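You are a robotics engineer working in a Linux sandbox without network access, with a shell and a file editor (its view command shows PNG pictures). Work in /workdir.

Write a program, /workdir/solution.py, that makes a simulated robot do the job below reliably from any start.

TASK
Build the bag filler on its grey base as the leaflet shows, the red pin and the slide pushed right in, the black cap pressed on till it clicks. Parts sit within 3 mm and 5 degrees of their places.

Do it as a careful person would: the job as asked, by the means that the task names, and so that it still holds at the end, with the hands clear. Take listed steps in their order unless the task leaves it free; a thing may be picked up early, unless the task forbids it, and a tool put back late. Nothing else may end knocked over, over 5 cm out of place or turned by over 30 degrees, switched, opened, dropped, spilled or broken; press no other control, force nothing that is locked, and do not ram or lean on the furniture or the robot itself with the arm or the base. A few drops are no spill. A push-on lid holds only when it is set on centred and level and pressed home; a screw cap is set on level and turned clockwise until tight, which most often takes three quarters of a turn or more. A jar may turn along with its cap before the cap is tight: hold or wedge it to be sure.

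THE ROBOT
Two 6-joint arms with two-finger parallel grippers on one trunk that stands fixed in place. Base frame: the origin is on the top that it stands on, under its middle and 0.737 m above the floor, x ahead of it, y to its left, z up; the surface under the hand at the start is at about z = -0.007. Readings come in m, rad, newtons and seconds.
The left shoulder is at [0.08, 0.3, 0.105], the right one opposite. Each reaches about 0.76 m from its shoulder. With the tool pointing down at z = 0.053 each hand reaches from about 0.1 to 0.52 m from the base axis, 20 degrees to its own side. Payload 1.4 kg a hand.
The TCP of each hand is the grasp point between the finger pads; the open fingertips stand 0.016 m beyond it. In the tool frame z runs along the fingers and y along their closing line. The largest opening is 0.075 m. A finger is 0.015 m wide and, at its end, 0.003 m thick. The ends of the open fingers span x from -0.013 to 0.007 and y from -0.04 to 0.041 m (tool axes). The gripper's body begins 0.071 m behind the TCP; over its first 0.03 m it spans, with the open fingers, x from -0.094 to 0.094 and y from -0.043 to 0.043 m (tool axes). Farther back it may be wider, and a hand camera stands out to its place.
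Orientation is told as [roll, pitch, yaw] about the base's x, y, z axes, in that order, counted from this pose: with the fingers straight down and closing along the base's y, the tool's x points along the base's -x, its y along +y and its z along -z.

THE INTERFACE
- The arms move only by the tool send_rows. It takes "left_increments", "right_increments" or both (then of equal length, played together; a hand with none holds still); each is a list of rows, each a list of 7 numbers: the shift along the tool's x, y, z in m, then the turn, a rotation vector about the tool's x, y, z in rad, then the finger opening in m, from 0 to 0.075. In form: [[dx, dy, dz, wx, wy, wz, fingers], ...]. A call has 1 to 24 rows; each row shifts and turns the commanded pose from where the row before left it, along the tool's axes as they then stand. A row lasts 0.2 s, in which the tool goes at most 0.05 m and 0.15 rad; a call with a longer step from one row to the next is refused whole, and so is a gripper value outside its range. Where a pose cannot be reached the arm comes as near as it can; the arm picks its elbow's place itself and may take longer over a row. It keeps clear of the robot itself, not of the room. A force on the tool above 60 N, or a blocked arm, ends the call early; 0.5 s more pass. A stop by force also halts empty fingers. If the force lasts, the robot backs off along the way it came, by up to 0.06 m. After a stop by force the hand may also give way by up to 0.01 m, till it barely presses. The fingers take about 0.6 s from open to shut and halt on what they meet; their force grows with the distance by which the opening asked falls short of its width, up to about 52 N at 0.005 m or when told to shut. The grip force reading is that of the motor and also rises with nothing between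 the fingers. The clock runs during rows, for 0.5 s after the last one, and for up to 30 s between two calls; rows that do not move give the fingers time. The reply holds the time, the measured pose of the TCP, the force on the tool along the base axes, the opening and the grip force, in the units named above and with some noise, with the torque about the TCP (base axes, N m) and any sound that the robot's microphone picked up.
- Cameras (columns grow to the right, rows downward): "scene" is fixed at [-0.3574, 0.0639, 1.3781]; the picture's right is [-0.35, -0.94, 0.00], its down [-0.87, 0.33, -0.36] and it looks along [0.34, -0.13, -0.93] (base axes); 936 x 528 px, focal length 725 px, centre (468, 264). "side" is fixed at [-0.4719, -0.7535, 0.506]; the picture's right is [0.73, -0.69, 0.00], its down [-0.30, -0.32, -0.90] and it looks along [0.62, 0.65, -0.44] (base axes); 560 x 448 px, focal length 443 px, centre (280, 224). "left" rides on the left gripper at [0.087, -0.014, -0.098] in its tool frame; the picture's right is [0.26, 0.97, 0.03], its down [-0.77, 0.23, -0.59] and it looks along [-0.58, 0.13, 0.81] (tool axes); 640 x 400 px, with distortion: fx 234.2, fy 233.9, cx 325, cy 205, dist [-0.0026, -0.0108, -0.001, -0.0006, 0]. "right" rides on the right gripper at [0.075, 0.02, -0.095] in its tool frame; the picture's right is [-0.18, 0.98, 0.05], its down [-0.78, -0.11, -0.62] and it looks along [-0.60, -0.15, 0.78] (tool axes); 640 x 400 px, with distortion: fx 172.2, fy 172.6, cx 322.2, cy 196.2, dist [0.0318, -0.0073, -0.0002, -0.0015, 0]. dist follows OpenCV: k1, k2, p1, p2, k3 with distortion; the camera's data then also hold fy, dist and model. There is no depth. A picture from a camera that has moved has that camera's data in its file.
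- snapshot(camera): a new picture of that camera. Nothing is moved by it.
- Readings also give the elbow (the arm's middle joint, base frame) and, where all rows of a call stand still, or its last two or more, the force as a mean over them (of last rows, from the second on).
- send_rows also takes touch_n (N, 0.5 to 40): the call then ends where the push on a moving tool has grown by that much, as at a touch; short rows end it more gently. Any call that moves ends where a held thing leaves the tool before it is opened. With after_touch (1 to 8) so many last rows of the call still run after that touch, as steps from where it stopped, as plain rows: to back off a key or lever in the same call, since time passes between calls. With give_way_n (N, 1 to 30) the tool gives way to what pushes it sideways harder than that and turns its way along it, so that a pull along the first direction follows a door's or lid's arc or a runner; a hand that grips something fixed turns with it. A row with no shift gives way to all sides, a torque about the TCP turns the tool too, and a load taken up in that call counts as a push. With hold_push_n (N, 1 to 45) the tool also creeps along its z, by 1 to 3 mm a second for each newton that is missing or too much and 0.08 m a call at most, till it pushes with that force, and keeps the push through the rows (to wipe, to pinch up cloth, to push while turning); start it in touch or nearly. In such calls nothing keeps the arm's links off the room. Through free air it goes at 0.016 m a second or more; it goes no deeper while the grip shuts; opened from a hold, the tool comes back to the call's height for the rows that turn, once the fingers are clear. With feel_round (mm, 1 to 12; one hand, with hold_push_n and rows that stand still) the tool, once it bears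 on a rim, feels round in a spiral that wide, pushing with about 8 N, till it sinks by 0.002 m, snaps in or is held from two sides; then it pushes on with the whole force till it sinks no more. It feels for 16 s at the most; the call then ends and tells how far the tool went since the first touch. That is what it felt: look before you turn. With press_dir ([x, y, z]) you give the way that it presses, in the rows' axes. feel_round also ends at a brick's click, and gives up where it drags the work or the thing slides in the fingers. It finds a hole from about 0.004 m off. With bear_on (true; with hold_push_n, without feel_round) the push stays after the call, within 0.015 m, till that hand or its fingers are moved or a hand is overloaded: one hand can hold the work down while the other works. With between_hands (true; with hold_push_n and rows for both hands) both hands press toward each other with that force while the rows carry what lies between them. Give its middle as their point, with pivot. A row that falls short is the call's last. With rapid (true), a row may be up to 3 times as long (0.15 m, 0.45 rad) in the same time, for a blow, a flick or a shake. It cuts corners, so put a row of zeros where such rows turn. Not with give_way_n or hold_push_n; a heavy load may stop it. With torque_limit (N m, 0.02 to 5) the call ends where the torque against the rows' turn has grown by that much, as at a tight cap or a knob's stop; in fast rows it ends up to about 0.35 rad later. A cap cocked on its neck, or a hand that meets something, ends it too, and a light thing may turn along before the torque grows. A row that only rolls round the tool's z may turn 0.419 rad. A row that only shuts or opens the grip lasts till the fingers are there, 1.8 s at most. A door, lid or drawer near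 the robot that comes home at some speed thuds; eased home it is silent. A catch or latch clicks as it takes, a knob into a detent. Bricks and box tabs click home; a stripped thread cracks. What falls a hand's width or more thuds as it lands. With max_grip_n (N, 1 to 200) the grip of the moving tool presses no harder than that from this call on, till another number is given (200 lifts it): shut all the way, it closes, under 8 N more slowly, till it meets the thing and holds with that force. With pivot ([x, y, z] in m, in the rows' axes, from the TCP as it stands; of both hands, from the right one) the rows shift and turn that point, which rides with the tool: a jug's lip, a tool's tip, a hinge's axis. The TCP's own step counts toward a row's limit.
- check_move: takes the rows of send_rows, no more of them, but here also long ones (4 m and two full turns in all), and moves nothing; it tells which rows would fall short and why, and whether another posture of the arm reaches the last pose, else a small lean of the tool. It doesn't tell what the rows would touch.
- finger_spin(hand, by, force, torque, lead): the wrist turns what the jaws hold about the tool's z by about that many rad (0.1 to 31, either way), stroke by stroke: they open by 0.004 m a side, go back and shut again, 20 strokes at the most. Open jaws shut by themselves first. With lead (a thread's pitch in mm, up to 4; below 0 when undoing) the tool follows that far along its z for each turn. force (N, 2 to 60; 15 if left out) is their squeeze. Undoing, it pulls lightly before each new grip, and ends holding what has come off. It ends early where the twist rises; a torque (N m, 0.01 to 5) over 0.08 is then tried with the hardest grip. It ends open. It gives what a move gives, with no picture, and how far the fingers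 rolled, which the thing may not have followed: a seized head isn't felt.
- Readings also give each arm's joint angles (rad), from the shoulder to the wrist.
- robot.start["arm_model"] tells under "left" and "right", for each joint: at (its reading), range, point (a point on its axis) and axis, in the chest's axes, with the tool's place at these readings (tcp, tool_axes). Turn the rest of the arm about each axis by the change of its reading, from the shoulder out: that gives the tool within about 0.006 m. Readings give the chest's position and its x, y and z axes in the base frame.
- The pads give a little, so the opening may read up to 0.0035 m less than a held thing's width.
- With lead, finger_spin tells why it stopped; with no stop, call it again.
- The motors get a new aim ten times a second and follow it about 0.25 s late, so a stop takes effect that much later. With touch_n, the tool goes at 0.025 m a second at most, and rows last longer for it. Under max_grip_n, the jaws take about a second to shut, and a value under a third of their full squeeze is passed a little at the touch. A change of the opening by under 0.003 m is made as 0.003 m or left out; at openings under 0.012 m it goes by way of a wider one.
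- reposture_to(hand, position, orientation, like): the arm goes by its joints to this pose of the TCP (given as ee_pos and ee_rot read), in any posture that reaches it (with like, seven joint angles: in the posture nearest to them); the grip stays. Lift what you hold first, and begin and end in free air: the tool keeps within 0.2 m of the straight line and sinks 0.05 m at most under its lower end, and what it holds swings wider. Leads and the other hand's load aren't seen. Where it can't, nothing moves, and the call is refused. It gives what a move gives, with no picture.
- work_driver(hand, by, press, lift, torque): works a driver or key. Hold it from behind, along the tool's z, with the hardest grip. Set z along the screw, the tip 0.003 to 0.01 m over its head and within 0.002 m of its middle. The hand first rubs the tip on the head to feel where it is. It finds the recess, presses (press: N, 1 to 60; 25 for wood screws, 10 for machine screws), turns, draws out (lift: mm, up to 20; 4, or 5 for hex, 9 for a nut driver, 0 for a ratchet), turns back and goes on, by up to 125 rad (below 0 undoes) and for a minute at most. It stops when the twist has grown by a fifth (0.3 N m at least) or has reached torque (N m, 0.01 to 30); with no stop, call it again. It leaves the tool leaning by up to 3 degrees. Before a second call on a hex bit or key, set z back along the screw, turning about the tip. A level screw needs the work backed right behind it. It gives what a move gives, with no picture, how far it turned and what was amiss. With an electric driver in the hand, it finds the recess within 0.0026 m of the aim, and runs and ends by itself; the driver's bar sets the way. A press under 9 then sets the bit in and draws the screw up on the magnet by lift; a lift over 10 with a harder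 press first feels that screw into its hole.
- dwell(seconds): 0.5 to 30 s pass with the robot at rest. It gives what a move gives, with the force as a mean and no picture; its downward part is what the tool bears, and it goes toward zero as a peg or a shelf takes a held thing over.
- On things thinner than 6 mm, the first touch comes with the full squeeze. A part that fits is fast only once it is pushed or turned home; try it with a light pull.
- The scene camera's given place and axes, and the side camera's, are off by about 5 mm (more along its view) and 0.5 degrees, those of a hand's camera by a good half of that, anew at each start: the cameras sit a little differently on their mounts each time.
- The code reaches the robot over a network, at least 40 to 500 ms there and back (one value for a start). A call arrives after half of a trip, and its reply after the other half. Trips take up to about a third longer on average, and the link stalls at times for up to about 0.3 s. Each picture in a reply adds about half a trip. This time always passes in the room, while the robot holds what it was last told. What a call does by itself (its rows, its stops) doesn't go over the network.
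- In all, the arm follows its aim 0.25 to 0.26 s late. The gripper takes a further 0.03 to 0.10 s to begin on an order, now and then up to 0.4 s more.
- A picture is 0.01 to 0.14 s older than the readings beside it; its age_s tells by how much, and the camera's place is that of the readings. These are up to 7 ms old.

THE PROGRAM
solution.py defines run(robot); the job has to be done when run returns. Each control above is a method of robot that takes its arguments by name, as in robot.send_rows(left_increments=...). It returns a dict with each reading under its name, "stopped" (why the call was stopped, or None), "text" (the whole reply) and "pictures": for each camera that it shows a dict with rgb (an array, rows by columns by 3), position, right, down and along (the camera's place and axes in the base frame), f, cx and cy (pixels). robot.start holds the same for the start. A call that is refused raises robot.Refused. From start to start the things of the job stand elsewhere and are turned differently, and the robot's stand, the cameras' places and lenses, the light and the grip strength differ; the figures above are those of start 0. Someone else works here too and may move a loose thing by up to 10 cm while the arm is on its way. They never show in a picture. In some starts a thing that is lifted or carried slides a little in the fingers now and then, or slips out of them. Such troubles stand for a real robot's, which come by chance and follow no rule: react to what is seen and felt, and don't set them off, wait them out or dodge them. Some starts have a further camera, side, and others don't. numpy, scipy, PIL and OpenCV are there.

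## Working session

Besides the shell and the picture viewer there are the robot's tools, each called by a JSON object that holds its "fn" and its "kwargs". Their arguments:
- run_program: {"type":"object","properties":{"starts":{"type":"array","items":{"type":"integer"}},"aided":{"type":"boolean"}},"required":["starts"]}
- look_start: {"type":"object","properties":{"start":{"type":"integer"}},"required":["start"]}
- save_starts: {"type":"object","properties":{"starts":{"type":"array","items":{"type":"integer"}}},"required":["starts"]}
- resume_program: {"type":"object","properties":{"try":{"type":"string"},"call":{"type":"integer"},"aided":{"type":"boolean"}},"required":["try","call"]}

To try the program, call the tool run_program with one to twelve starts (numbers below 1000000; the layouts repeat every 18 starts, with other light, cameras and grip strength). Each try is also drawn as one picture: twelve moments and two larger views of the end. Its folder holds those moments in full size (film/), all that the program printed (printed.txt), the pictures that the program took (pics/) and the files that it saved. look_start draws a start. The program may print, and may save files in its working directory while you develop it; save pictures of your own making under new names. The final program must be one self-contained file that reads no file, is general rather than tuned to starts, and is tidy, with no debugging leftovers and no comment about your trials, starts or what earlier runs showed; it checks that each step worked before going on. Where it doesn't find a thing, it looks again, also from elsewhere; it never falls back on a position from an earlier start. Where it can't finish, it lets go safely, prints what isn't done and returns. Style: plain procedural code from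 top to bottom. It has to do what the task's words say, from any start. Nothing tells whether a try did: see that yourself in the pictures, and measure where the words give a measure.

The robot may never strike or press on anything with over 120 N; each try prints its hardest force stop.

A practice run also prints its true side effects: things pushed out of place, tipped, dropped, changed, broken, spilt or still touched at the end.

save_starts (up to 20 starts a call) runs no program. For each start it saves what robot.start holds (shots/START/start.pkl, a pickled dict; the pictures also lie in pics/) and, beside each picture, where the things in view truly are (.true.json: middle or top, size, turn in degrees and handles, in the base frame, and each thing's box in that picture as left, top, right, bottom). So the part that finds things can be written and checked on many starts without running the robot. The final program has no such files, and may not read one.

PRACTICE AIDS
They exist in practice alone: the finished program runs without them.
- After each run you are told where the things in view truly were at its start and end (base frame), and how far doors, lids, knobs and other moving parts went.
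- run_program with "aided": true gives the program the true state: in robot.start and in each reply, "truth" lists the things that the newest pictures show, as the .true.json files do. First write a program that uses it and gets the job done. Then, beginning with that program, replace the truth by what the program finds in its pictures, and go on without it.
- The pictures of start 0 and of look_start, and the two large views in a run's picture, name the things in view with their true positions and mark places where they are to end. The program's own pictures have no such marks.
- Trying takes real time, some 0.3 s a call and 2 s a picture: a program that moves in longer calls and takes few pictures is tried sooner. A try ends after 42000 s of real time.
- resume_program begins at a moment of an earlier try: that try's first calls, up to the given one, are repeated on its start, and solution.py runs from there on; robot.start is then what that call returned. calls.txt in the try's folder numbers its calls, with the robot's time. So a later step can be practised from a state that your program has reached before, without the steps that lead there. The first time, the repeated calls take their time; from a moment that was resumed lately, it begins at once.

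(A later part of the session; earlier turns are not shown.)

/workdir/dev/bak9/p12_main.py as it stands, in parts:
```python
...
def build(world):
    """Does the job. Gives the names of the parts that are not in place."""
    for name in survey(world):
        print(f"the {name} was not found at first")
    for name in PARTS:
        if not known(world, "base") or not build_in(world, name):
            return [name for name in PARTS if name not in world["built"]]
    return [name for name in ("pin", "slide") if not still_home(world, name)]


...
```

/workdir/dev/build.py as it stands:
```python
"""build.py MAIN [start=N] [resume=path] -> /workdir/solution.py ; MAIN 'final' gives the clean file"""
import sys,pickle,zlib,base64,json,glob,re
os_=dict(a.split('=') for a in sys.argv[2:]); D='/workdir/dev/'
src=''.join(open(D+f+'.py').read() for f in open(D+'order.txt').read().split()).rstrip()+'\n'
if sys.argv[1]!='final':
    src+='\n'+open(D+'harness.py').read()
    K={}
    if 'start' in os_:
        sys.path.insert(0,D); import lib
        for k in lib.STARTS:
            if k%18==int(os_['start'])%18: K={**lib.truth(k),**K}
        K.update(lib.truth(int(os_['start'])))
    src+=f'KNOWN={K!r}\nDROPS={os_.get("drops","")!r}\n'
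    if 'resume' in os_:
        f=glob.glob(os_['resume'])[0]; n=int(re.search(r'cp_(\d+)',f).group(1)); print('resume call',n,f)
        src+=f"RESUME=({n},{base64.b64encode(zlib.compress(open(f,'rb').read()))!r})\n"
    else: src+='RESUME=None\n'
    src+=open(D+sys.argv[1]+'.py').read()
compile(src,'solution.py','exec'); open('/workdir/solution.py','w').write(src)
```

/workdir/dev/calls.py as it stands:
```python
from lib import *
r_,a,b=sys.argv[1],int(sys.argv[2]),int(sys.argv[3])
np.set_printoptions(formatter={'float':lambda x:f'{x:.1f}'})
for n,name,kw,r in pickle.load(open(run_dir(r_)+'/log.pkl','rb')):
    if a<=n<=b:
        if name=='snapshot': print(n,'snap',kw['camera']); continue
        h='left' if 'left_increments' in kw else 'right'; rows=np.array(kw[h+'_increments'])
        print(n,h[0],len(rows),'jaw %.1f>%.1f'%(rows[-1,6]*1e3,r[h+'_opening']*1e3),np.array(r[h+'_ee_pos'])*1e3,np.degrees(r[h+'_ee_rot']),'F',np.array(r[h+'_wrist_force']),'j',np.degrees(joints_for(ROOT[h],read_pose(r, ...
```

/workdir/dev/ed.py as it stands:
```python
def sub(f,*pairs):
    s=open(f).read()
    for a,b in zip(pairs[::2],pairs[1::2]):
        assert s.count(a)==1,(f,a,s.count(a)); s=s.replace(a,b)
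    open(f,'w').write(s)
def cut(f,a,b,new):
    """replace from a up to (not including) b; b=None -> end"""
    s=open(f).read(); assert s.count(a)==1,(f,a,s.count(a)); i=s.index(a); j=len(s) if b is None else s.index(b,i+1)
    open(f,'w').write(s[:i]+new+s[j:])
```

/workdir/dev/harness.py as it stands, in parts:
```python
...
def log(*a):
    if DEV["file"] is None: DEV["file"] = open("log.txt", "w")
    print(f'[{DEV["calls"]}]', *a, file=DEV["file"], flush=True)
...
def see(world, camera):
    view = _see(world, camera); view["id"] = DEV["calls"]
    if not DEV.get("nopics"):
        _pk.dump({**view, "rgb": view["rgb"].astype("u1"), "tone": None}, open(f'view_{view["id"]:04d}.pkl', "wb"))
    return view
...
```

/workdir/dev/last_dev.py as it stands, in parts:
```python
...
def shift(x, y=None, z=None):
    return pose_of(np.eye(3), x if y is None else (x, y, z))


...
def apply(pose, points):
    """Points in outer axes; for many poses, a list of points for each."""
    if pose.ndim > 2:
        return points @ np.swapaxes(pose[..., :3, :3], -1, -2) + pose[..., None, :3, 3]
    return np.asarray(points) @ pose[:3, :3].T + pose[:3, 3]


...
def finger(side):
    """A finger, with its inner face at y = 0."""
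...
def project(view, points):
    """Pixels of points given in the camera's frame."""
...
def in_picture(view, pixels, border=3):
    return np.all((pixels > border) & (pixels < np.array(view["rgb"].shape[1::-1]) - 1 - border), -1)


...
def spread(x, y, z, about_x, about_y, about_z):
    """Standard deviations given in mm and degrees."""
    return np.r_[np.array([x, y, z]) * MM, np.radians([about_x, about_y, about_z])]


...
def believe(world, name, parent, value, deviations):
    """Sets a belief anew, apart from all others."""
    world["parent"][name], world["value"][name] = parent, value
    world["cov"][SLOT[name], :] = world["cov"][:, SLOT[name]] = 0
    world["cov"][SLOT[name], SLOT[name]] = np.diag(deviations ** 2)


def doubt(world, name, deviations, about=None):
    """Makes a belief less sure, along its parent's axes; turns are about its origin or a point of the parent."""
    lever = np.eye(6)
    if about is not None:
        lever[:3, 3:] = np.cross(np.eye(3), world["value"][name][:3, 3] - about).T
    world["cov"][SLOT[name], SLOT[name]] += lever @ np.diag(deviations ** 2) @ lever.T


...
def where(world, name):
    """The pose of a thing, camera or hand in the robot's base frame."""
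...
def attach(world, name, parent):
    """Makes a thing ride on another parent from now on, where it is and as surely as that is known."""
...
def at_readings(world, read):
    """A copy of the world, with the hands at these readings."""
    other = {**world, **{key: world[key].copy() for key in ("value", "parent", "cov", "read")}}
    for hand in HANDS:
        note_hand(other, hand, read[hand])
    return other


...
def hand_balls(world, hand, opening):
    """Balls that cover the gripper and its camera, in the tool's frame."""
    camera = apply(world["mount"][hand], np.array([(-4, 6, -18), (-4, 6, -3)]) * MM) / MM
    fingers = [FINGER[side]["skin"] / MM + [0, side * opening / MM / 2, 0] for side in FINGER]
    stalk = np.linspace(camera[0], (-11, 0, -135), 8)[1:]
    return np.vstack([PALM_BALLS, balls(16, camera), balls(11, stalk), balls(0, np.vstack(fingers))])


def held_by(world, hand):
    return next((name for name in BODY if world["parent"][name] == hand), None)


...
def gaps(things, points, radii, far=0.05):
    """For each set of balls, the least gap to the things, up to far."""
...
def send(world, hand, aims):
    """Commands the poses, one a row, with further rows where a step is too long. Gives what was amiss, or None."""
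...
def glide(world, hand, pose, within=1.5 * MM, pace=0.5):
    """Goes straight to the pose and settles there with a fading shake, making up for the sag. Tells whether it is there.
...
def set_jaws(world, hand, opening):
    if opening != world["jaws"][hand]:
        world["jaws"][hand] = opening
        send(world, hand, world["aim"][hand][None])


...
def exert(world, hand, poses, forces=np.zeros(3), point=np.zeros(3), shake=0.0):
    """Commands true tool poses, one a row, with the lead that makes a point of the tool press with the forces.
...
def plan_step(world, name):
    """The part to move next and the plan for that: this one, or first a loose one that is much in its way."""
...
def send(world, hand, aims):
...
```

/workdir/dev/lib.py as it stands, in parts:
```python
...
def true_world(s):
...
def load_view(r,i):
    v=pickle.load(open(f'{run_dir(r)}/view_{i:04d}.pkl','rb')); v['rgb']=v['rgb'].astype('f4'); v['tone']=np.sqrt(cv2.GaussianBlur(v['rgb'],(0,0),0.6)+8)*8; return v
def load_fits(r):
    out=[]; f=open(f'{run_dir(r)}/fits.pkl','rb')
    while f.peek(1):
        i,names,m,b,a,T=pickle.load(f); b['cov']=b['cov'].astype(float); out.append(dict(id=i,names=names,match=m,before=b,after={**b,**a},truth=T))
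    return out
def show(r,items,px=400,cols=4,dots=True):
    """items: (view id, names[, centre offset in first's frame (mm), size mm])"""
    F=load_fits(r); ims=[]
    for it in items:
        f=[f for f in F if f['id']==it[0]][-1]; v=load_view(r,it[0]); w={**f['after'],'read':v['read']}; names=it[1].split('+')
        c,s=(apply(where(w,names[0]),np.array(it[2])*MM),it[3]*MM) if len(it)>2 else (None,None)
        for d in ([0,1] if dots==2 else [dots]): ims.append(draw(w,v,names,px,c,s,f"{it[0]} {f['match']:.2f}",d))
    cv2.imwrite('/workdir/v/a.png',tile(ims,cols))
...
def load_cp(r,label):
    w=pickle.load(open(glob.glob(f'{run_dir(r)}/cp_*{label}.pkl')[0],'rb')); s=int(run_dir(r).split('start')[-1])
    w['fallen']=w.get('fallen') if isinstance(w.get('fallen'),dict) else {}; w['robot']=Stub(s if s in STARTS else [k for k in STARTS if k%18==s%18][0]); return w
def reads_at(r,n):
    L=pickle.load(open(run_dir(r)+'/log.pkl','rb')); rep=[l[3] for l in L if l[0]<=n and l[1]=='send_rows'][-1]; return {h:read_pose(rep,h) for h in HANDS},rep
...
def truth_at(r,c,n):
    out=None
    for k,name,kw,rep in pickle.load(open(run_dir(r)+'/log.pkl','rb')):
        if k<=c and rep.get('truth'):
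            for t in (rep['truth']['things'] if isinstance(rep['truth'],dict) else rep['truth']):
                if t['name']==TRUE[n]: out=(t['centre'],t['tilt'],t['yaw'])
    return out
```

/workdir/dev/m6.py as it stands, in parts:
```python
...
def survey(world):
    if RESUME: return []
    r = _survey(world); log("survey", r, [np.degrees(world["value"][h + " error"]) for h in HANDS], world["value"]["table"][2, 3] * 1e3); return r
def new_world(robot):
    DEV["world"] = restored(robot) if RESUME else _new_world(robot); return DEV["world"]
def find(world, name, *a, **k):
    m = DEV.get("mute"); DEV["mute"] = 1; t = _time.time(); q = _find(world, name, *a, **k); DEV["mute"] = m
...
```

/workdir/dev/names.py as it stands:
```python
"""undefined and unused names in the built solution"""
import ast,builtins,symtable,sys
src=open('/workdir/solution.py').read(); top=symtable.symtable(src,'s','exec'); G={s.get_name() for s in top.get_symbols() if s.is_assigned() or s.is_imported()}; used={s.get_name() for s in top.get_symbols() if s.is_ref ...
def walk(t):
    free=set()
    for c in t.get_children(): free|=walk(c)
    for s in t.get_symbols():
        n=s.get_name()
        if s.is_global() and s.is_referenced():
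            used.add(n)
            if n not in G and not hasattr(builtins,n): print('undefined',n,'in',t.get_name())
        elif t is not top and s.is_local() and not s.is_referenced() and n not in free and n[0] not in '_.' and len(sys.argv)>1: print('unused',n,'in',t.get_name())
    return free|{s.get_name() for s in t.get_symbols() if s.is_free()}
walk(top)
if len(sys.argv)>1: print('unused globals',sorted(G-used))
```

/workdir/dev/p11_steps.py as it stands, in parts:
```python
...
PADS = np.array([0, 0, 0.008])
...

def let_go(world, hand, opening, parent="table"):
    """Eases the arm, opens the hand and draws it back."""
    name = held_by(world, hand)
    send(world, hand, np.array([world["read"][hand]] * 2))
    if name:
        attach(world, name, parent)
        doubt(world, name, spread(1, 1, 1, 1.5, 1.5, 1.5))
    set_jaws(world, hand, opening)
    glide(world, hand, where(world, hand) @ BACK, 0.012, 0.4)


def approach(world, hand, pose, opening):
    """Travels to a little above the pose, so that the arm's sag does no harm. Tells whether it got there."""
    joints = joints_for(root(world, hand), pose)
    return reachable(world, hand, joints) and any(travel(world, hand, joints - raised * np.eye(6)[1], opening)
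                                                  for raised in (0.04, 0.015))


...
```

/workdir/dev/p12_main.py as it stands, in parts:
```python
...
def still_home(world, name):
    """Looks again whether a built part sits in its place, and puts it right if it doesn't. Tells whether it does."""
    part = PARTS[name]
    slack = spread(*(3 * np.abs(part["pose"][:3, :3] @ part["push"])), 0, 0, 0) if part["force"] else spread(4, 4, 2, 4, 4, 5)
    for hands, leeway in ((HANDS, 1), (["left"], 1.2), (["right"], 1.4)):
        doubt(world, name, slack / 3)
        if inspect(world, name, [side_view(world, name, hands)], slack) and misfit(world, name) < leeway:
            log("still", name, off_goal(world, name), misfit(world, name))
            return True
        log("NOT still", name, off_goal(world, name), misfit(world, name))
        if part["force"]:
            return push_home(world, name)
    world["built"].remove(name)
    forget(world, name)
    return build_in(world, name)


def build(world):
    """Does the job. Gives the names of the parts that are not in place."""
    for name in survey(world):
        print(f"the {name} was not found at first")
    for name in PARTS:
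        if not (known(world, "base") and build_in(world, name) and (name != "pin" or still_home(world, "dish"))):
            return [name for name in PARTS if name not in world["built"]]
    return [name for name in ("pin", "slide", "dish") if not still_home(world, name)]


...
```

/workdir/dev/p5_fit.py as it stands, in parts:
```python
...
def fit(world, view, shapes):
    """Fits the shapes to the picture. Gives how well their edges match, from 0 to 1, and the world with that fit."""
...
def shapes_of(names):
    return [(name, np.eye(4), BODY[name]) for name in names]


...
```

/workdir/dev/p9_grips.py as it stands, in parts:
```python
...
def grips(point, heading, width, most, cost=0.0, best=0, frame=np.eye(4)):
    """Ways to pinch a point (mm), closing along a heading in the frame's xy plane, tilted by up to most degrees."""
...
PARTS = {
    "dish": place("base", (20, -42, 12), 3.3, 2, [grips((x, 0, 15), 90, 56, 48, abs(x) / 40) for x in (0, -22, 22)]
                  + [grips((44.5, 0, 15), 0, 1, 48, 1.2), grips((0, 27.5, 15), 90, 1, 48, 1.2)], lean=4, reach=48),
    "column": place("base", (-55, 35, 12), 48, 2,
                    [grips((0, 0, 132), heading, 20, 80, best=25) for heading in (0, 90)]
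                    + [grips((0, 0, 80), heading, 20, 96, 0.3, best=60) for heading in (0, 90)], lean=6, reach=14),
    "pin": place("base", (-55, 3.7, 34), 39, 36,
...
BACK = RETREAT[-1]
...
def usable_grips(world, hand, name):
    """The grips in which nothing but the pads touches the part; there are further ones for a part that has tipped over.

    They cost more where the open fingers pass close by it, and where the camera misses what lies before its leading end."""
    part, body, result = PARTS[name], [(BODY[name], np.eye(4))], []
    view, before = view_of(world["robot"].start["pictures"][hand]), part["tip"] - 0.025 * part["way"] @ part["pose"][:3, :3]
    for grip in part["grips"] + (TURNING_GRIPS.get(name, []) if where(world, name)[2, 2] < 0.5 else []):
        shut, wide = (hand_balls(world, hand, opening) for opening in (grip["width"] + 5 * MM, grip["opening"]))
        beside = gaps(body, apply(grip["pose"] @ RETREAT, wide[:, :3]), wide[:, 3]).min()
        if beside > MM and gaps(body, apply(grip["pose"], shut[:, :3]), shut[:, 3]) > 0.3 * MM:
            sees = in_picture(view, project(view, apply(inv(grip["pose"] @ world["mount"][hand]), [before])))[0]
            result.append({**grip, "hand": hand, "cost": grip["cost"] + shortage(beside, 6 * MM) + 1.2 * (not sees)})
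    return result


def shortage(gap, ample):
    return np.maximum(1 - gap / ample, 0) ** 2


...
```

{"fn": "resume_program", "kwargs": {"try": "030_start40", "call": 345, "aided": true}}

```text
start 40: the program ran to its end; ended at 718 s after 10 calls; force stops 0; side effects: filler slide is still touched; picture: runs/032_start40/film.png
truly, at the start (base frame, m): filler base middle [0.343, 0.332, 0.023], turned -95.0 degrees; spill dish middle [0.158, 0.262, 0.003], turned -97.0 degrees; filler column middle [0.338, 0.743, 0.077], turned -55.0 degrees; red locking pin middle [0.286, 0.655, 0.017], turned -91.0 degrees; filler head middle [0.427, 0.531, 0.033], turned 44.0 degrees; bag spout middle [0.176, 0.396, 0.02], turned -47.0 degrees; portion slide middle [0.309, 0.11, 0.014], turned 142.0 degrees; slide cover middle [0.488, 0.355, 0.004], turned 81.0 degrees; cracker hopper middle [0.488, 0.011, 0.035], turned -134.0 degrees; hopper lid middle [0.454, 0.126, 0.007], turned 113.0 degrees; column cap middle [0.083, 0.604, 0.0], turned -71.0 degrees; brass terminal nut middle [0.335, -0.242, -0.001], turned -136.0 degrees; heating element middle [0.426, -0.397, 0.015], turned -74.0 degrees; element board middle [0.426, -0.397, 0.005], turned -74.0 degrees; jaw cover middle [0.365, -0.172, -0.002], turned -8.0 degrees; brass terminal nut middle [0.241, -0.298, -0.001], turned -81.0 degrees
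truly, at the end (base frame, m): filler base middle [0.343, 0.332, 0.023], turned -95.0 degrees; spill dish middle [0.298, 0.315, 0.015], turned -95.0 degrees; filler column middle [0.382, 0.383, 0.089], turned -95.0 degrees; red locking pin middle [0.377, 0.385, 0.026], turned -98.0 degrees; filler head middle [0.35, 0.339, 0.122], turned -95.0 degrees; bag spout middle [0.299, 0.315, 0.089], turned -126.0 degrees; portion slide middle [0.318, 0.126, 0.014], turned -150.0 degrees; slide cover middle [0.488, 0.355, 0.004], turned 81.0 degrees; cracker hopper middle [0.488, 0.011, 0.035], turned -134.0 degrees; hopper lid middle [0.454, 0.126, 0.007], turned 113.0 degrees; column cap middle [0.381, 0.383, 0.172], turned -167.0 degrees; insulating bar middle [0.323, -0.092, -0.001], turned 5.0 degrees; jaw cover middle [0.365, -0.172, -0.002], turned -8.0 degrees; filler leaflet middle [0.646, 0.303, 0.125], turned -91.0 degrees; black arm grip middle [0.534, -0.149, 0.001], turned -148.0 degrees; brass terminal nut middle [0.335, -0.242, -0.001], turned -136.0 degrees
open [0.2943, 0.1662, 0.0362] 0.033 [0.8, 0.0, -0.9] [([0.317, 0.127, 0.016], 2)]
down [0.2942, 0.1658, 0.0358] 0.033 [2.1, 0.0, 5.5] [([0.317, 0.127, 0.016], 2)]
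up [0.2916, 0.1673, 0.0495] 0.033 [-0.8, 0.6, -2.8] [([0.314, 0.128, 0.028], 1)]
back [0.2954, 0.1654, 0.0388] 0.033 [0.7, 1.1, 1.6] [([0.318, 0.126, 0.018], 2)]
down [0.2954, 0.1655, 0.0361] 0.033 [2.8, 0.6, 8.8] [([0.318, 0.126, 0.016], 2)]
up [0.2913, 0.1681, 0.0516] 0.033 [-0.6, -0.4, -3.3] [([0.314, 0.128, 0.03], 1)]
back [0.2946, 0.1669, 0.0388] 0.033 [-0.3, -0.4, -0.1] [([0.317, 0.127, 0.018], 2)]
down [0.296, 0.1657, 0.0289] 0.0327 [0.4, 3.4, 11.7] [([0.318, 0.126, 0.014], 0)]
up [0.2931, 0.1669, 0.0517] 0.033 [-0.5, -0.1, -0.6] [([0.318, 0.126, 0.014], 0)]
back [0.296, 0.1653, 0.0401] 0.033 [-0.1, 0.7, 2.1] [([0.318, 0.126, 0.014], 0)]
```

```bash
cd /workdir/dev; awk -F'[][]' '$2>=76 && $2<=150' ../runs/030_start41/log.txt | grep -v "base+" | cut -c1-150; python3 calls.py 030_start41 84 92 | cut -c1-120;  python3 calls.py 030_start41 114 128 | cut -c1-120; python3 - <<'E'
from lib import *
r='030_start41'
for c in(86,87,88,89,90,91,92,128): print(c,truth_at(r,c,'column'))
F=load_fits(r); ids=[f['id'] for f in F if f['names']==['column'] and 110<f['id']<125]; print(ids)
show(r,[(i,'column+base') for i in ids[:4]],400,4)
E
```

```text
[76]  see r76 column 77 moved [-0.2 -0.2 0.2 -0.1 -0.1 0.0] err [-0.7 3.3 -1.8] yaw -0.1 tilt 0.4/0
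[76]  hole True
[76] column left cost 3.1 spots 0 [98.1 0.0 96.3] [0.0 -0.7 -0.7] [1.0 0.0 0.0]
[81]  see l81 column 78 79 moved [-0.2 -0.5 0.5 0.1 -0.2 0.2] err [-1.2 2.7 -1.3] yaw 0.1 tilt 0.4/0
[83]  see l83 column 70 70 moved [-0.0 0.0 0.0 -0.0 -0.0 -0.0] err [-1.3 2.7 -1.3] yaw 0.1 tilt 0.3/0
[88]  see l88 column 74 75 58 47 moved [-7.4 0.3 -0.1 0.2 3.1 2.4] err [-5.1 1.2 -0.1] yaw 2.2 tilt 3.1/0
[90]  see l90 column 36 40 41 34 NOT SEEN [0.0 0.0 0.0 0.0 0.0 0.0] err [-6.5 10.7 70.5] yaw 1.1 tilt 8.3/4
[91]     send_rows {} stopped in row 1 (left hand): the held thing left the tool; the commanded pose is now the measured one
[91] the column has slipped out of the fingers
[91] let go False [0.0 0.0 0.0 0.0 0.0 0.0] 6.938893903907228e-15
[94]  see l94 column 38 37 30 NOT SEEN [0.0 0.0 0.0 0.0 0.0 0.0] err [-183.2 37.9 77.8] yaw -15.1 tilt 0.0/94
[94] let go False [0.0 0.0 0.0 0.0 0.0 0.0] 2.6681208180065677e-15
[96]  see r96 column 33 25 31 NOT SEEN [0.0 0.0 0.0 0.0 0.0 0.0] err [-182.3 37.2 77.8] yaw -14.7 tilt 0.0/94
[100]  find column 0.49 11s [378.3 -215.3 24.5]
[102]  see r102 column 16 22 NOT SEEN [0.0 0.0 0.0 0.0 0.0 0.0] err [51.2 -146.9 -3.7] yaw 2.9 tilt 102.5/94
[103]  find column 0.48 15s [271.6 -52.1 24.1]
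[105]  see l105 column 43 38 NOT SEEN [0.0 0.0 0.0 0.0 0.0 0.0] err [-111.9 143.8 9.1] yaw -1.5 tilt 93.4/94
[106]  find column 0.00 19s [271.6 -52.1 -5008.2]
[109]  find column 1.08 10s [313.4 -124.2 13.4]
[111]  see l111 column 81 82 moved [0.0 0.0 -0.2 -0.0 0.0 0.1] err [0.6 -0.2 -2.1] yaw -8.7 tilt 93.6/94
[113]  see r113 column 81 moved [-0.2 0.0 0.2 -0.1 0.1 -0.0] err [0.4 -0.2 -2.0] yaw -6.8 tilt 93.7/94
[113]  hole True
[113] column right cost 9.5 spots 1 [79.6 -0.0 -0.4] [0.0 -1.0 0.1] [1.0 0.0 0.0]
[118]  see r118 column 80 80 moved [0.1 -0.1 0.0 -0.4 -0.1 0.0] err [0.5 -0.2 -1.9] yaw 0.5 tilt 93.7/94
[120]  see r120 column 79 79 moved [0.0 -0.0 0.1 -0.0 0.0 0.0] err [0.5 -0.3 -1.8] yaw 0.5 tilt 93.7/94
[129]  see r129 column 80 83 moved [-0.1 -0.0 0.4 -0.2 0.1 -0.1] err [0.5 0.6 -1.6] yaw 0.5 tilt 93.8/94
[131]  see r131 column 80 moved [-0.1 -0.0 0.3 0.0 0.1 -0.1] err [0.3 0.5 -1.4] yaw 0.4 tilt 93.8/94
[131]  hole True
[131] column right cost 12.0 spots 1 [79.6 -0.0 -0.4] [0.0 -1.0 0.1] [1.0 0.0 0.0]
[135]  see r135 column 80 82 moved [0.1 -0.0 -0.2 -0.1 -0.1 0.0] err [0.5 0.5 -1.5] yaw 0.4 tilt 93.8/94
[137]  see r137 column 78 78 moved [0.0 0.0 0.1 0.1 0.0 -0.0] err [0.5 0.5 -1.4] yaw 0.4 tilt 93.8/94
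[146]  see r146 column 78 81 moved [0.1 -0.0 0.1 0.1 0.0 -0.0] err [0.5 0.5 -1.4] yaw 0.4 tilt 93.8/94
[148]  see r148 column 79 moved [-0.0 -0.1 0.1 -0.0 -0.0 0.0] err [0.5 0.4 -1.3] yaw 0.4 tilt 93.8/94
[148]  hole True
[148] column right cost 14.5 spots 1 [79.6 -0.0 -0.4] [0.0 -1.0 0.1] [1.0 0.0 0.0]
84 l 10 jaw 42.0>42.0 [560.8 217.0 130.1] [0.8 -47.4 -17.6] F [-0.2 0.1 -0.8] j [-8 20  0 23 -6  7] 
85 l 1 jaw 0.0>19.2 [560.9 217.3 130.1] [1.0 -47.4 -17.7] F [0.3 -0.2 -1.4] j [-8 20  0 23 -6  7] 
86 l 14 jaw 0.0>19.2 [567.0 216.8 192.1] [1.5 -50.0 -18.3] F [-1.1 0.0 -1.4] j [ -8  19 -12  33  -7   7] 
87 l 11 jaw 0.0>19.2 [560.8 217.1 182.3] [1.2 -47.4 -18.0] F [-1.4 0.4 -0.7] j [ -8  20 -12  35  -6   7] 
88 snap left
89 l 11 jaw 0.0>20.0 [214.6 -62.0 266.8] [-11.2 -51.7 -1.0] F [0.7 1.0 -2.6] j [-81  10 -20  72  46 -62] 
90 snap left
91 l 2 jaw 0.0>0.0 [214.9 -61.9 270.4] [-11.9 -51.7 -0.3] F [-0.6 -1.6 0.7] j [-81  10 -21  72  46 -62] stopped in row 1
92 l 22 jaw 0.0>0.0 [254.6 -47.8 164.0] [16.6 -32.3 -162.6] F [0.9 -1.7 1.9] j [-52  20 -16  80 -35 104] 
114 l 15 jaw 75.0>75.0 [357.1 301.1 534.3] [4.4 -84.0 -3.2] F [-1.1 -1.1 -4.3] j [ -1  -9 -47  63   2   0] 
115 r 1 jaw 42.0>42.0 [382.2 -153.0 68.5] [27.6 28.7 -10.5] F [0.2 0.6 0.6] j [  7  42 -16  83  35  19] 
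116 r 7 jaw 42.0>42.0 [392.7 -108.4 74.1] [3.3 -3.6 4.1] F [4.7 1.2 1.5] j [ 27  30 -13  68   2  23] 
117 r 9 jaw 42.0>42.0 [390.8 -109.1 63.5] [2.0 -2.4 4.0] F [0.0 0.6 0.1] j [ 27  32 -12  68   1  23] 
118 snap right
119 r 10 jaw 42.0>42.0 [392.8 -109.8 38.3] [1.6 -2.9 4.2] F [-0.5 -0.3 -0.3] j [27 33 -8 62  0 23] 
120 snap right
121 r 10 jaw 42.0>42.0 [393.9 -110.8 16.2] [1.5 -2.7 3.9] F [0.1 -0.6 0.2] j [27 34 -5 58  0 23] 
122 r 1 jaw 0.0>28.5 [394.0 -110.6 16.3] [1.5 -2.7 3.9] F [2.3 0.8 0.7] j [27 34 -5 58  0 23] 
123 r 2 jaw 0.0>28.5 [394.1 -110.7 16.3] [1.5 -2.7 3.9] F [2.2 0.8 0.7] j [27 34 -5 58  0 23] 
124 r 1 jaw 42.0>41.5 [394.1 -110.8 16.3] [1.5 -2.7 3.9] F [2.4 0.2 0.3] j [27 34 -5 58  0 23] 
125 r 11 jaw 42.0>41.5 [391.0 -112.3 58.6] [1.1 -2.2 4.1] F [-0.3 -0.4 -0.4] j [ 27  32 -12  67   0  23] 
126 snap scene
127 r 2 jaw 42.0>41.5 [376.2 -131.3 104.3] [9.7 -8.3 -0.5] F [2.8 1.0 0.9] j [23 17 -1 62  6 23] 
128 r 1 jaw 75.0>74.5 [375.4 -131.6 102.7] [9.8 -8.1 -0.4] F [2.6 1.3 1.2] j [23 17  0 62  6 23] 
86 ([0.572, 0.215, 0.139], 3, 72.0)
87 ([0.564, 0.217, 0.129], 0, 73.0)
88 ([0.564, 0.217, 0.129], 0, 73.0)
89 ([0.21, -0.08, 0.145], 7, 80.0)
90 ([0.215, -0.083, 0.138], 4, 81.0)
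91 ([0.396, -0.113, 0.01], 94, 97.0)
92 ([0.396, -0.113, 0.01], 94, 97.0)
128 ([0.396, -0.114, 0.01], 94, 97.0)
[111, 113, 118, 120]
```

View /workdir/v/a.png

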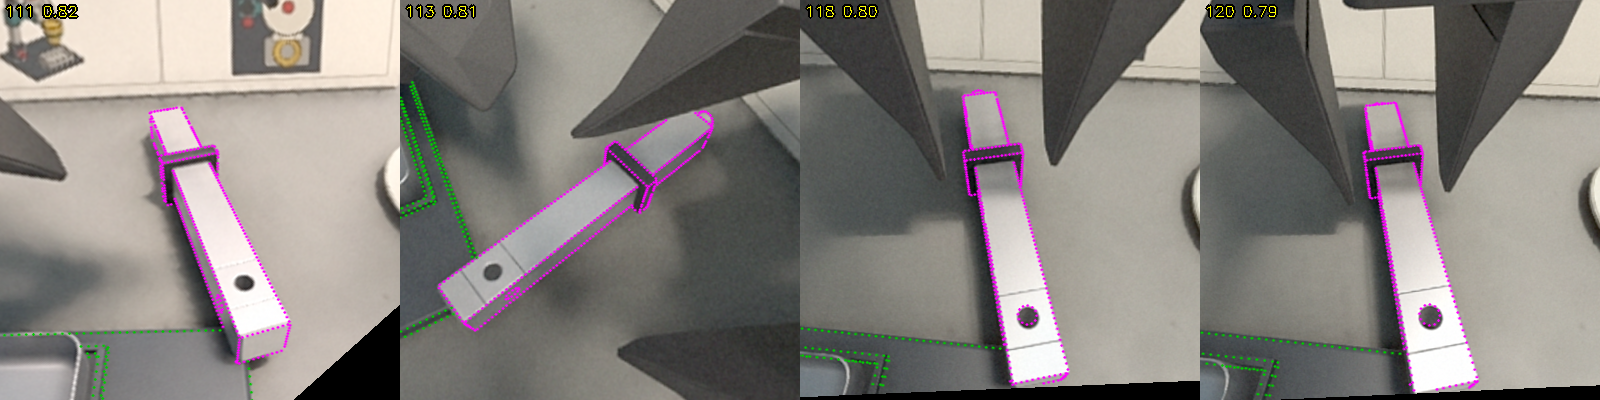

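```bash
cd /workdir/dev; sed -n '1,/^def room/p' p6_room.py; grep -n -A8 "^def gripper" p*.py
```

```text
# ---------------------------------------------------------------- room to move

def balls(radius, centres):
    return np.c_[np.array(centres, float), np.full(len(centres), radius)] * MM


LINK_BALLS = {1: balls(52, [(0, 0, z) for z in range(130, 280, 45)]),
              2: balls(48, [(x, 0, 55) for x in range(0, 250, 49)]),
              3: balls(46, [(35, 0, 10), (74, 0, 0), (74, 0, 50), (20, 0, 45)])}
PALM_BALLS = np.vstack([balls(20, [(x, y, -71) for x in (-80, -56, -32, -8) for y in (-27, 0, 27)]),
                        balls(36, [(-44, 0, z) for z in (-105, -130, -155)])])
BAY = solid([box(-900, -500, -900, 500, -50, 900), box(-900, 1200, 105, 500, -50, 900),
             box(590, 1200, -125, 105, -50, 280)], plain=True, spacing=100)
TABLE = solid([box(-2000, 2000, -2000, 2000, -500, 0)], plain=True, spacing=500)


def hand_balls(world, hand, opening):
    """Balls that cover the gripper and its camera, in the tool's frame."""
    camera = apply(world["mount"][hand], np.array([(-4, 6, -18), (-4, 6, -3)]) * MM) / MM
    fingers = [FINGER[side]["skin"] / MM + [0, side * opening / MM / 2, 0] for side in FINGER]
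    stalk = np.linspace(camera[0], (-11, 0, -135), 8)[1:]
    return np.vstack([PALM_BALLS, balls(16, camera), balls(11, stalk), balls(0, np.vstack(fingers))])


def held_by(world, hand):
    return next((name for name in BODY if world["parent"][name] == hand), None)


def surroundings(world, leave_out=()):
    """All that stands still, as (body, pose). The side wall of the leaflet's bay lies beyond all things."""
    things = placed(world, list(leave_out) + [held_by(world, hand) for hand in HANDS]) + STAND
    if known(world, "leaflet"):
        bay = where(world, "leaflet")
        middles = [apply(pose, body["middle"]) for body, pose in placed(world) + STAND]
        things.append((BAY, bay @ shift(min(0.0, apply(inv(bay), middles)[:, 0].min() + 0.41), 0, 0)))
    return things + [(TABLE, where(world, "table"))]


def other_arm(world, hand):
    other = OTHER[hand]
    held = held_by(world, other)
    return (gripper(where(world, other), world["opening"][other]) + arm_links(world, other)
            + [(CAMERA, where(world, other + " camera"))] + ([(BODY[held], where(world, held))] if held else []))


def gaps(things, points, radii, far=0.05):
    """For each set of balls, the least gap to the things, up to far."""
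    flat, reach = points.reshape(-1, 3), np.broadcast_to(radii, points.shape[:-1]).ravel()
    result, squares = np.full(len(flat), far), np.einsum("ij,ij->i", flat, flat)
    for body, pose in things:
        middle = apply(pose, body["middle"])
        near = np.flatnonzero(squares - 2 * flat @ middle + middle @ middle < (body["radius"] + reach + far) ** 2)
        if len(near):
            result[near] = np.minimum(result[near], distance(body, apply(inv(pose), flat[near])) - reach[near])
    return result.reshape(points.shape[:-1]).min(-1)


def headroom(world, hand, joints, carried):
    """For each row of joint angles, how high the balls are over the tallest thing whose place is in doubt."""
    tops = [BODY[name]["corners"][:, 2].max() for name in world["doubtful"]]
    if "base" in world["doubtful"]:
        tops += [apply(inv(where(world, "base")) @ where(world, name), BODY[name]["corners"])[:, 2].max() for name in world["built"]]
    lowest = (apply(tool_pose(root(world, hand), joints), carried[:, :3])[..., 2] - carried[:, 3]).min(1)
    return lowest - where(world, "table")[2, 3] - max(tops, default=0.0)


def shoulder_room(world, hand, joints, carried):
    """For each row of joint angles, the least gap between the balls and the zones round the arms' feet and shoulders
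    that the robot keeps out of. Each zone is what lies within a radius of a box. The wrist keeps off the swing's axis."""
    links = link_poses(ROOT[hand], joints - joint_error(world, hand))
    zones = [(links[0], (8, 0, -3), (0, 27, 0), 41), (links[1], (0, 0, 22), (0, 0, 22), 51),
             (links[1], (0, 0, 132), (0, 0, 132), 42), (ROOT[OTHER[hand]], (0, 0, 0), (15, 15, 0), 55)]
    zones += [(ROOT[side], (0, 0, -63), (11, 85, 0), 35) for side in HANDS]
    result = (inv(links[0]) @ links[4])[:, None, 0, 3] - 0.05
    for pose, middle, half, radius in zones:
        beyond = np.maximum(np.abs(apply(inv(pose) @ links[-1], carried[:, :3]) / MM - middle) - half, 0)
        result = np.minimum(result, (np.sqrt(np.einsum("...i,...i", beyond, beyond)) - radius) * MM - carried[:, 3])
    return result.min(1)


def room(world, hand, joints, carried, things):
p4_world.py:180:def gripper(pose, opening):
p4_world.py-181-    return [(FINGER[side], pose @ shift(0, side * opening / 2, 0)) for side in FINGER] + [(PALM, pose)]
p4_world.py-182-
p4_world.py-183-
p4_world.py-184-def arm_links(world, hand):
p4_world.py-185-    return list(zip(ARM_LINKS, link_poses(root(world, hand), true_joints(world, hand))))
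p4_world.py-186-
p4_world.py-187-
```

```bash
cd /workdir/dev; export OMP_NUM_THREADS=1 OPENBLAS_NUM_THREADS=1; python3 - <<'E'
from ed import *
sub('p9_grips.py','''        if beside > MM and gaps(body, apply(grip["pose"], shut[:, :3]), shut[:, 3]) > 0.3 * MM:
            sees = in_picture(view, project(view, apply(inv(grip["pose"] @ world["mount"][hand]), [before])))[0]
            result.append({**grip, "hand": hand, "cost": grip["cost"] + shortage(beside, 6 * MM) + 1.2 * (not sees)})
''','''        clear = gaps(body, apply(grip["pose"], shut[:, :3]), shut[:, 3])
        if beside > MM and clear > 0.3 * MM:
            sees = in_picture(view, project(view, apply(inv(grip["pose"] @ world["mount"][hand]), [before])))[0]
            extra = shortage(beside, 6 * MM) + 4 * shortage(clear, 2.3 * MM) + 1.2 * (not sees)
            result.append({**grip, "hand": hand, "cost": grip["cost"] + extra})
''','They cost more where the open fingers pass close by it','They cost more where the fingers pass close by it',
'''+ [grips((0, 0, 80), heading, 20, 96, 0.3, best=60) for heading in (0, 90)], lean=6, reach=14),''',
'''+ [grips((0, 0, z), heading, 20, 96, cost, 60) for z, cost in ((80, 0.3), (68, 0.6)) for heading in (0, 90)],
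                    lean=6, reach=14),''')
E
cat > t.py <<'E'
from lib import *
w=true_world(0)
for n in PARTS:
    G=usable_grips(w,'left',n); body=[(BODY[n],np.eye(4))]; out={}
    for g in G:
        shut=hand_balls(w,'left',g['width']+5*MM); c=gaps(body,apply(g['pose'],shut[:,:3]),shut[:,3])*1e3
        out.setdefault(round(g['width']*1e3,1),[]).append(c)
    print(n,{k:(len(v),np.round(np.quantile(v,[0,.1,.5,1]),1).tolist()) for k,v in out.items()})
r='030_start41'; w=load_cp(r,'column'); F=load_fits(r); f=[f for f in F if f['id']==113][-1]
w.update(f['after']); w['failed']={h:[] for h in HANDS}
for k in range(4):
    m,p=plan_step(w,'column'); print(m,p['hand'],p['cost'],len(p['spots']),apply(p['grip']['pose'],PADS)*1e3,p['grip']['pose'][:3,2]); w['failed'][p['hand']].append(where(w,m)@p['twist']@p['grip']['pose'])
E
python3 t.py; awk -F'[][]' '$2>=453 && $2<=457' ../runs/030_start43/log.txt | cut -c1-170;  python3 - <<'E'
from lib import *
show('030_start43',[(173,'dish+base'),(455,'dish+base'),(457,'dish+base')],450,3)
E
```

```text
dish {56.0: (230, [1.3, 1.4, 1.7, 2.9]), 1.0: (100, [0.4, 1.0, 2.1, 2.1])}
column {20.0: (492, [0.4, 2.5, 2.5, 2.5])}
pin {18.0: (228, [2.5, 2.5, 2.7, 4.7]), 54.0: (6, [2.5, 2.5, 2.5, 2.5])}
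head {30.8: (156, [1.7, 2.0, 2.5, 2.5]), 7.7: (202, [1.1, 2.4, 2.4, 2.5])}
cap {28.0: (78, [2.5, 2.5, 2.6, 3.1])}
spout {54.0: (90, [2.5, 2.5, 2.5, 2.9])}
slide {11.0: (78, [2.3, 2.4, 2.4, 2.4]), 26.6: (75, [1.7, 2.4, 2.5, 2.5])}
cover {47.2: (702, [2.1, 2.2, 2.5, 2.9])}
hopper {3.0: (28, [0.4, 0.4, 1.0, 1.6])}
lid {20.0: (78, [1.7, 1.8, 2.7, 3.6])}
column right 11.237112914008861 1 [ 0.  0. 68.] [-0.99 -0.    0.1 ]
column right 13.693720355848587 1 [ 0.  0. 68.] [ 1.    0.   -0.03]
column right 16.204887010077577 1 [ 0.  0. 68.] [-0.99 -0.    0.1 ]
column right 19.24644296828526 1 [ 0.  0. 68.] [0.99 0.   0.1 ]
[453]  see r453 base++++++++++ 71 71 71 moved [-0.2 -0.2 0.0 -0.0 -0.0 0.0] err [-0.5 1.2 -0.4] yaw 0.3 tilt 0.7/0
[453]  see r453 slide 77 77 33 moved [0.0 -0.0 -0.0 0.0 0.0 0.0] err [0.6 1.0 0.3] yaw -0.8 tilt 1.5/1
[453] still slide [0.2 0.0 0.5 0.6 0.6 -1.0] 0.3239857577521005
[455]  see r455 base++++++++++ 68 68 70 moved [0.2 -0.4 0.1 -0.0 -0.0 0.0] err [-0.2 0.7 -0.3] yaw 0.3 tilt 0.7/0
[455]  see r455 dish 56 63 61 moved [-2.9 2.0 1.4 2.7 -0.6 -0.1] err [-1.9 3.7 0.8] yaw 0.7 tilt 2.7/0
[455] NOT still dish [-3.5 -2.4 1.0 0.8 2.8 0.4] 1.163166868088261
[455] NOT still dish [-3.5 -2.4 1.0 0.8 2.8 0.4] 1.163166868088261
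[457]  see r457 base++++++++++ 69 68 69 moved [0.1 -0.2 -0.0 -0.0 -0.0 -0.0] err [-0.1 0.6 -0.3] yaw 0.3 tilt 0.7/0
[457]  see r457 dish 55 58 63 moved [-12.6 -9.6 10.8 7.9 0.6 4.8] err [-12.7 -9.0 11.2] yaw 4.6 tilt 8.3/0
[457] NOT still dish [8.9 -13.0 11.5 -1.0 8.1 4.4] 5.688580649917439
[457] == checkpoint dish 1483s
```

View /workdir/v/a.png

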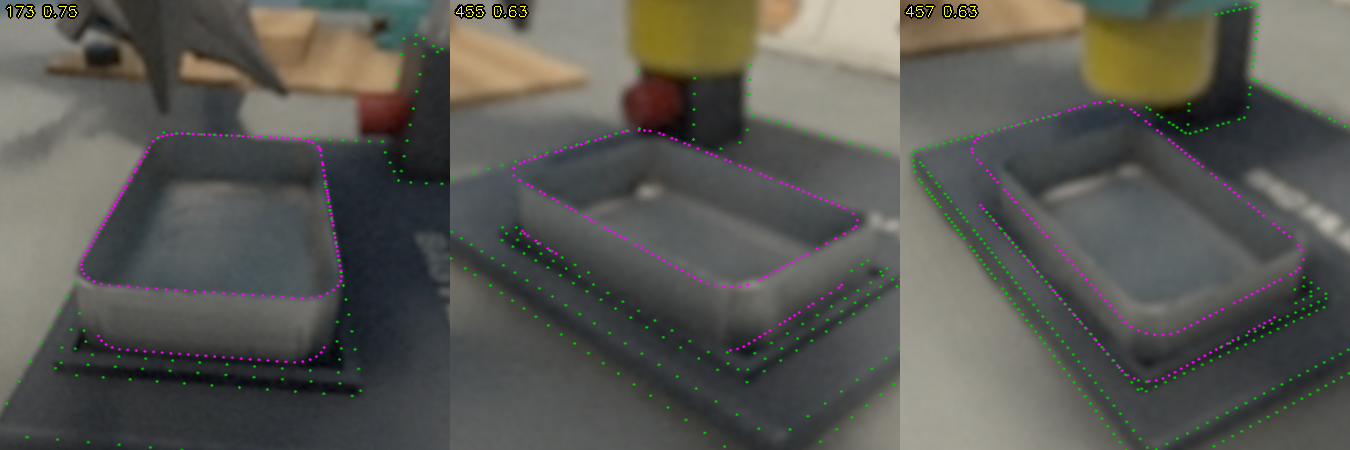

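```bash
cd /workdir/dev; export OMP_NUM_THREADS=1 OPENBLAS_NUM_THREADS=1; python3 - <<'E'
from ed import *
sub('p9_grips.py','4 * shortage(clear, 2.3 * MM)','4 * shortage(clear, 1.5 * MM)')
sub('p12_main.py','''        doubt(world, name, slack / 3)
''','''        believe(world, name, part["parent"], part["pose"], spread(0.7, 0.7, 0.4, 0.7, 0.7, 0.7) + slack / 3 * bool(part["force"]))
''','for name in ("pin", "slide", "dish") if not','for name in ("pin", "slide") if not')
cut('p11_steps.py','def let_go','def approach','''def clings(world, hand, name, held):
    """Whether the part, which was held in this pose, has stayed on one of the opened fingers."""
    view, matches = see(world, hand), []
    for side in FINGER:
        trial, moved = at_readings(world, world["read"]), side * (world["opening"][hand] - world["held width"]) / 2
        believe(trial, name, hand, shift(0, moved, 0) @ held, spread(1, 1, 1, 1.5, 1.5, 1.5))
        matches.append(fit(trial, view, shapes_of([name]))[0])
    log(" clings?", np.array(matches) * 100, fit(world, view, shapes_of([name]))[0] * 100)
    return max(matches) > 0.58 and max(matches) > fit(world, view, shapes_of([name]))[0] + 0.15


def let_go(world, hand, opening, parent="table"):
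    """Eases the arm, opens the hand and draws it back. A part that comes along is put back and wiped off the finger."""
    name, start = held_by(world, hand), where(world, hand)
    held = world["value"].get(name)
    send(world, hand, np.array([world["read"][hand]] * 2))
    if name:
        attach(world, name, parent)
        doubt(world, name, spread(1, 1, 1, 1.5, 1.5, 1.5))
    set_jaws(world, hand, opening)
    glide(world, hand, where(world, hand) @ BACK, 0.012, 0.4)
    for force in (14, 19, 25):
        if not (name and clings(world, hand, name, held)):
            break
        glide(world, hand, start, 3 * MM, 0.3)
        exert(world, hand, [start] * 12, np.outer(np.sin(np.linspace(0, np.pi, 12)), force * DOWN), PADS, 0.5)
        glide(world, hand, start @ BACK, 0.012, 0.4)


''')
E
sed -n '/^def fit(/,/^def [a-z_]*(.*):$/p' p5_fit.py | head -40; grep -n "^def approach" p11_steps.py; ls ../runs/030_start40/cp* ../runs/030_start41/cp*; python3 build.py m6 resume='../runs/030_start40/cp_*slide.pkl'; python3 names.py
```

```text
def fit(world, view, shapes):
    """Fits the shapes to the picture. Gives how well their edges match, from 0 to 1, and the world with that fit."""
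    pieces = edge_pieces(world, view, shapes)
    if not pieces:
        return 0.0, world
    steps, spacing = first_guesses(world, view, pieces, 4)
    inverse, tried = np.linalg.pinv(world["cov"], 1e-11, hermitian=True), []
    for step in steps:
        pieces = edge_pieces(corrected(world, step), view, shapes)
        if pieces:
            step, _, matches = settle_fit(world, view, pieces, step, [1.3 * spacing, spacing, 1.3, 1.0, 1.0])
            tried.append((match_of(matches) - 0.004 * step @ inverse @ step, step))
    step = max(tried, key=lambda t: t[0])[1] if tried else steps[0]
    pieces = edge_pieces(corrected(world, step), view, shapes)
    if not pieces:
        return 0.0, world
    step, cov, matches = settle_fit(world, view, pieces, step, [1.0] * 4)
    return match_of(matches), {**corrected(world, step), "cov": cov}


def shapes_of(names):
71:def approach(world, hand, pose, opening):
../runs/030_start40/cp_0040_dish.pkl
../runs/030_start40/cp_0104_column.pkl
../runs/030_start40/cp_0141_pin.pkl
../runs/030_start40/cp_0189_head.pkl
../runs/030_start40/cp_0255_cap.pkl
../runs/030_start40/cp_0291_spout.pkl
../runs/030_start40/cp_0324_slide.pkl
../runs/030_start40/cp_0395_end.pkl
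../runs/030_start41/cp_0040_dish.pkl
../runs/030_start41/cp_0071_column.pkl
../runs/030_start41/cp_0299_end.pkl
resume call 324 ../runs/030_start40/cp_0324_slide.pkl
undefined lead in state
```

```bash
cd /workdir/dev; export OMP_NUM_THREADS=1 OPENBLAS_NUM_THREADS=1; cat > t.py <<'E'
from lib import *
import lib
def one(d):
    r=d.split('/')[-1]; F=load_fits(r); last=None; out=[]
    lib.log=lambda *a: out.append(f'{last[0][:3]} {max(a[1]):.0f}/{a[2]:.0f}')
    for f in F:
        n=f['names'][0]
        if len(f['names'])==1 and f['after']['parent'][n] in HANDS: h=f['after']['parent'][n]; last=(n,h,f['after']['value'][n],f['after']['opening'][h]); continue
        if last and f['before']['parent'][last[0]] not in HANDS:
            v=load_view(r,f['id'])
            if v['camera']!=last[1]+' camera': continue
            w={**f['before'],'read':v['read'],'held width':last[3]}; lib.see=lambda *a: v
            if lib.clings(w,last[1],last[0],last[2]): out[-1]+='!!!'
            last=None
    return r+' '+' '.join(out)
from multiprocessing import Pool
with Pool(2) as p:
    for l in p.imap(one,sorted(glob.glob('/workdir/runs/030*'))): print(l)
E
timeout 550 python3 t.py
```

```text
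030_start28 dis 30/85 col 54/82 pin 50/65 hea 23/79 hea 37/78 cap 49/77 spo 39/78 sli 30/77 sli 48/83 cov 50/72 hop 41/82 lid 41/68
030_start37 dis 24/84 col 29/71 pin 43/72 hea 27/67 cap 46/73 spo 29/79 sli 28/80 cov 34/66 hop 27/72 lid 25/73
030_start38 dis 26/81 dis 28/86 col 49/79 pin 45/72 hea 32/76 cap 41/71 spo 36/80 sli 37/78 cov 23/60 hop 20/72 lid 28/76
030_start39 dis 26/83 col 25/60 col 46/80 pin 47/73 hea 36/78 cap 51/73 spo 39/81 sli 35/85 cov 42/70 hop 32/79 lid 31/73
030_start40 dis 30/61 dis 33/86 col 47/76 pin 46/70 hea 20/75 hea 33/76 cap 42/73 spo 32/78 sli 80/17!!!
030_start41 dis 38/86 col 26/38
030_start43 dis 33/73 col 29/74 pin 33/60 hea 31/69 cap 39/71 spo 34/73 sli 42/77 cov 39/63 hop 32/74 lid 35/67
030_start44 dis 28/79 col 24/72 col 20/70 pin 38/71 hea 33/82 cap 20/69 spo 26/65 sli 16/73 sli 30/80 cov 26/76 hop 27/65 lid 23/66
030_start47 dis 38/77 col 32/73 pin 19/42 pin 35/60 hea 33/70 cap 20/70 cap 44/79 spo 32/71 sli 32/79 cov 39/77 hop 26/65 lid 25/63
```

```bash
cd /workdir/dev; python3 - <<'E'
from lib import *
from ed import *
r='030_start40'; w=load_cp(r,'slide'); f=[f for f in load_fits(r) if f['id']==342][-1]
w.update(f['after']); w['read'],rep=reads_at(r,345); w['aim']=dict(w['read']); w['jaws']['left']=0.0; w['held width']=0.0109; w.pop('robot')
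pickle.dump(w,open('/tmp/cp_0345_x.pkl','wb'))
sub('m6.py','    if RESUME: return []\n','''    if RESUME:
        for h in HANDS:
            if held_by(world, h): let_go(world, h, 0.033)
        return []
''')
E
python3 build.py m6 resume='/tmp/cp_0345_x.pkl'
```

```text
resume call 345 /tmp/cp_0345_x.pkl
```

{"fn": "resume_program", "kwargs": {"try": "030_start40", "call": 345, "aided": true}}

```text
start 40: the program crashed; ended at 706 s after 0 calls; force stops 0; side effects: filler slide is still touched; picture: runs/033_start40/film.png
truly, at the start (base frame, m): filler base middle [0.343, 0.332, 0.023], turned -95.0 degrees; spill dish middle [0.158, 0.262, 0.003], turned -97.0 degrees; filler column middle [0.338, 0.743, 0.077], turned -55.0 degrees; red locking pin middle [0.286, 0.655, 0.017], turned -91.0 degrees; filler head middle [0.427, 0.531, 0.033], turned 44.0 degrees; bag spout middle [0.176, 0.396, 0.02], turned -47.0 degrees; portion slide middle [0.309, 0.11, 0.014], turned 142.0 degrees; slide cover middle [0.488, 0.355, 0.004], turned 81.0 degrees; cracker hopper middle [0.488, 0.011, 0.035], turned -134.0 degrees; hopper lid middle [0.454, 0.126, 0.007], turned 113.0 degrees; column cap middle [0.083, 0.604, 0.0], turned -71.0 degrees; brass terminal nut middle [0.335, -0.242, -0.001], turned -136.0 degrees; heating element middle [0.426, -0.397, 0.015], turned -74.0 degrees; element board middle [0.426, -0.397, 0.005], turned -74.0 degrees; jaw cover middle [0.365, -0.172, -0.002], turned -8.0 degrees; brass terminal nut middle [0.241, -0.298, -0.001], turned -81.0 degrees
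truly, at the end (base frame, m): filler base middle [0.343, 0.332, 0.023], turned -95.0 degrees; spill dish middle [0.298, 0.315, 0.015], turned -95.0 degrees; filler column middle [0.382, 0.383, 0.089], turned -95.0 degrees; red locking pin middle [0.377, 0.385, 0.026], turned -98.0 degrees; filler head middle [0.35, 0.339, 0.122], turned -95.0 degrees; bag spout middle [0.299, 0.315, 0.089], turned -126.0 degrees; portion slide middle [0.323, 0.118, 0.015], turned -150.0 degrees; slide cover middle [0.488, 0.355, 0.004], turned 81.0 degrees; cracker hopper middle [0.488, 0.011, 0.035], turned -134.0 degrees; hopper lid middle [0.454, 0.126, 0.007], turned 113.0 degrees; column cap middle [0.381, 0.383, 0.172], turned -167.0 degrees; insulating bar middle [0.323, -0.092, -0.001], turned 5.0 degrees; jaw cover middle [0.365, -0.172, -0.002], turned -8.0 degrees; filler leaflet middle [0.646, 0.303, 0.125], turned -91.0 degrees; black arm grip middle [0.534, -0.149, 0.001], turned -148.0 degrees; brass terminal nut middle [0.335, -0.242, -0.001], turned -136.0 degrees
Traceback (most recent call last):
  File "solution.py", line 2341, in run
    dice = np.random.default_rng(int(abs(robot.start["pictures"]["scene"]["position"][0]) * 1e6))
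                                         ~~~~~~~~~~~~~~~~~~~~~~~^^^^^^^^^
KeyError: 'scene'
```

```bash
cd /workdir/dev; sed -i 's/int(abs(robot.start\["pictures"\]\["scene"\]\["position"\]\[0\]) \* 1e6)/1 if RESUME else int(abs(robot.start["pictures"]["scene"]["position"][0]) * 1e6)/' m6.py; python3 build.py m6 resume='/tmp/cp_0345_x.pkl'
```

```text
resume call 345 /tmp/cp_0345_x.pkl
```

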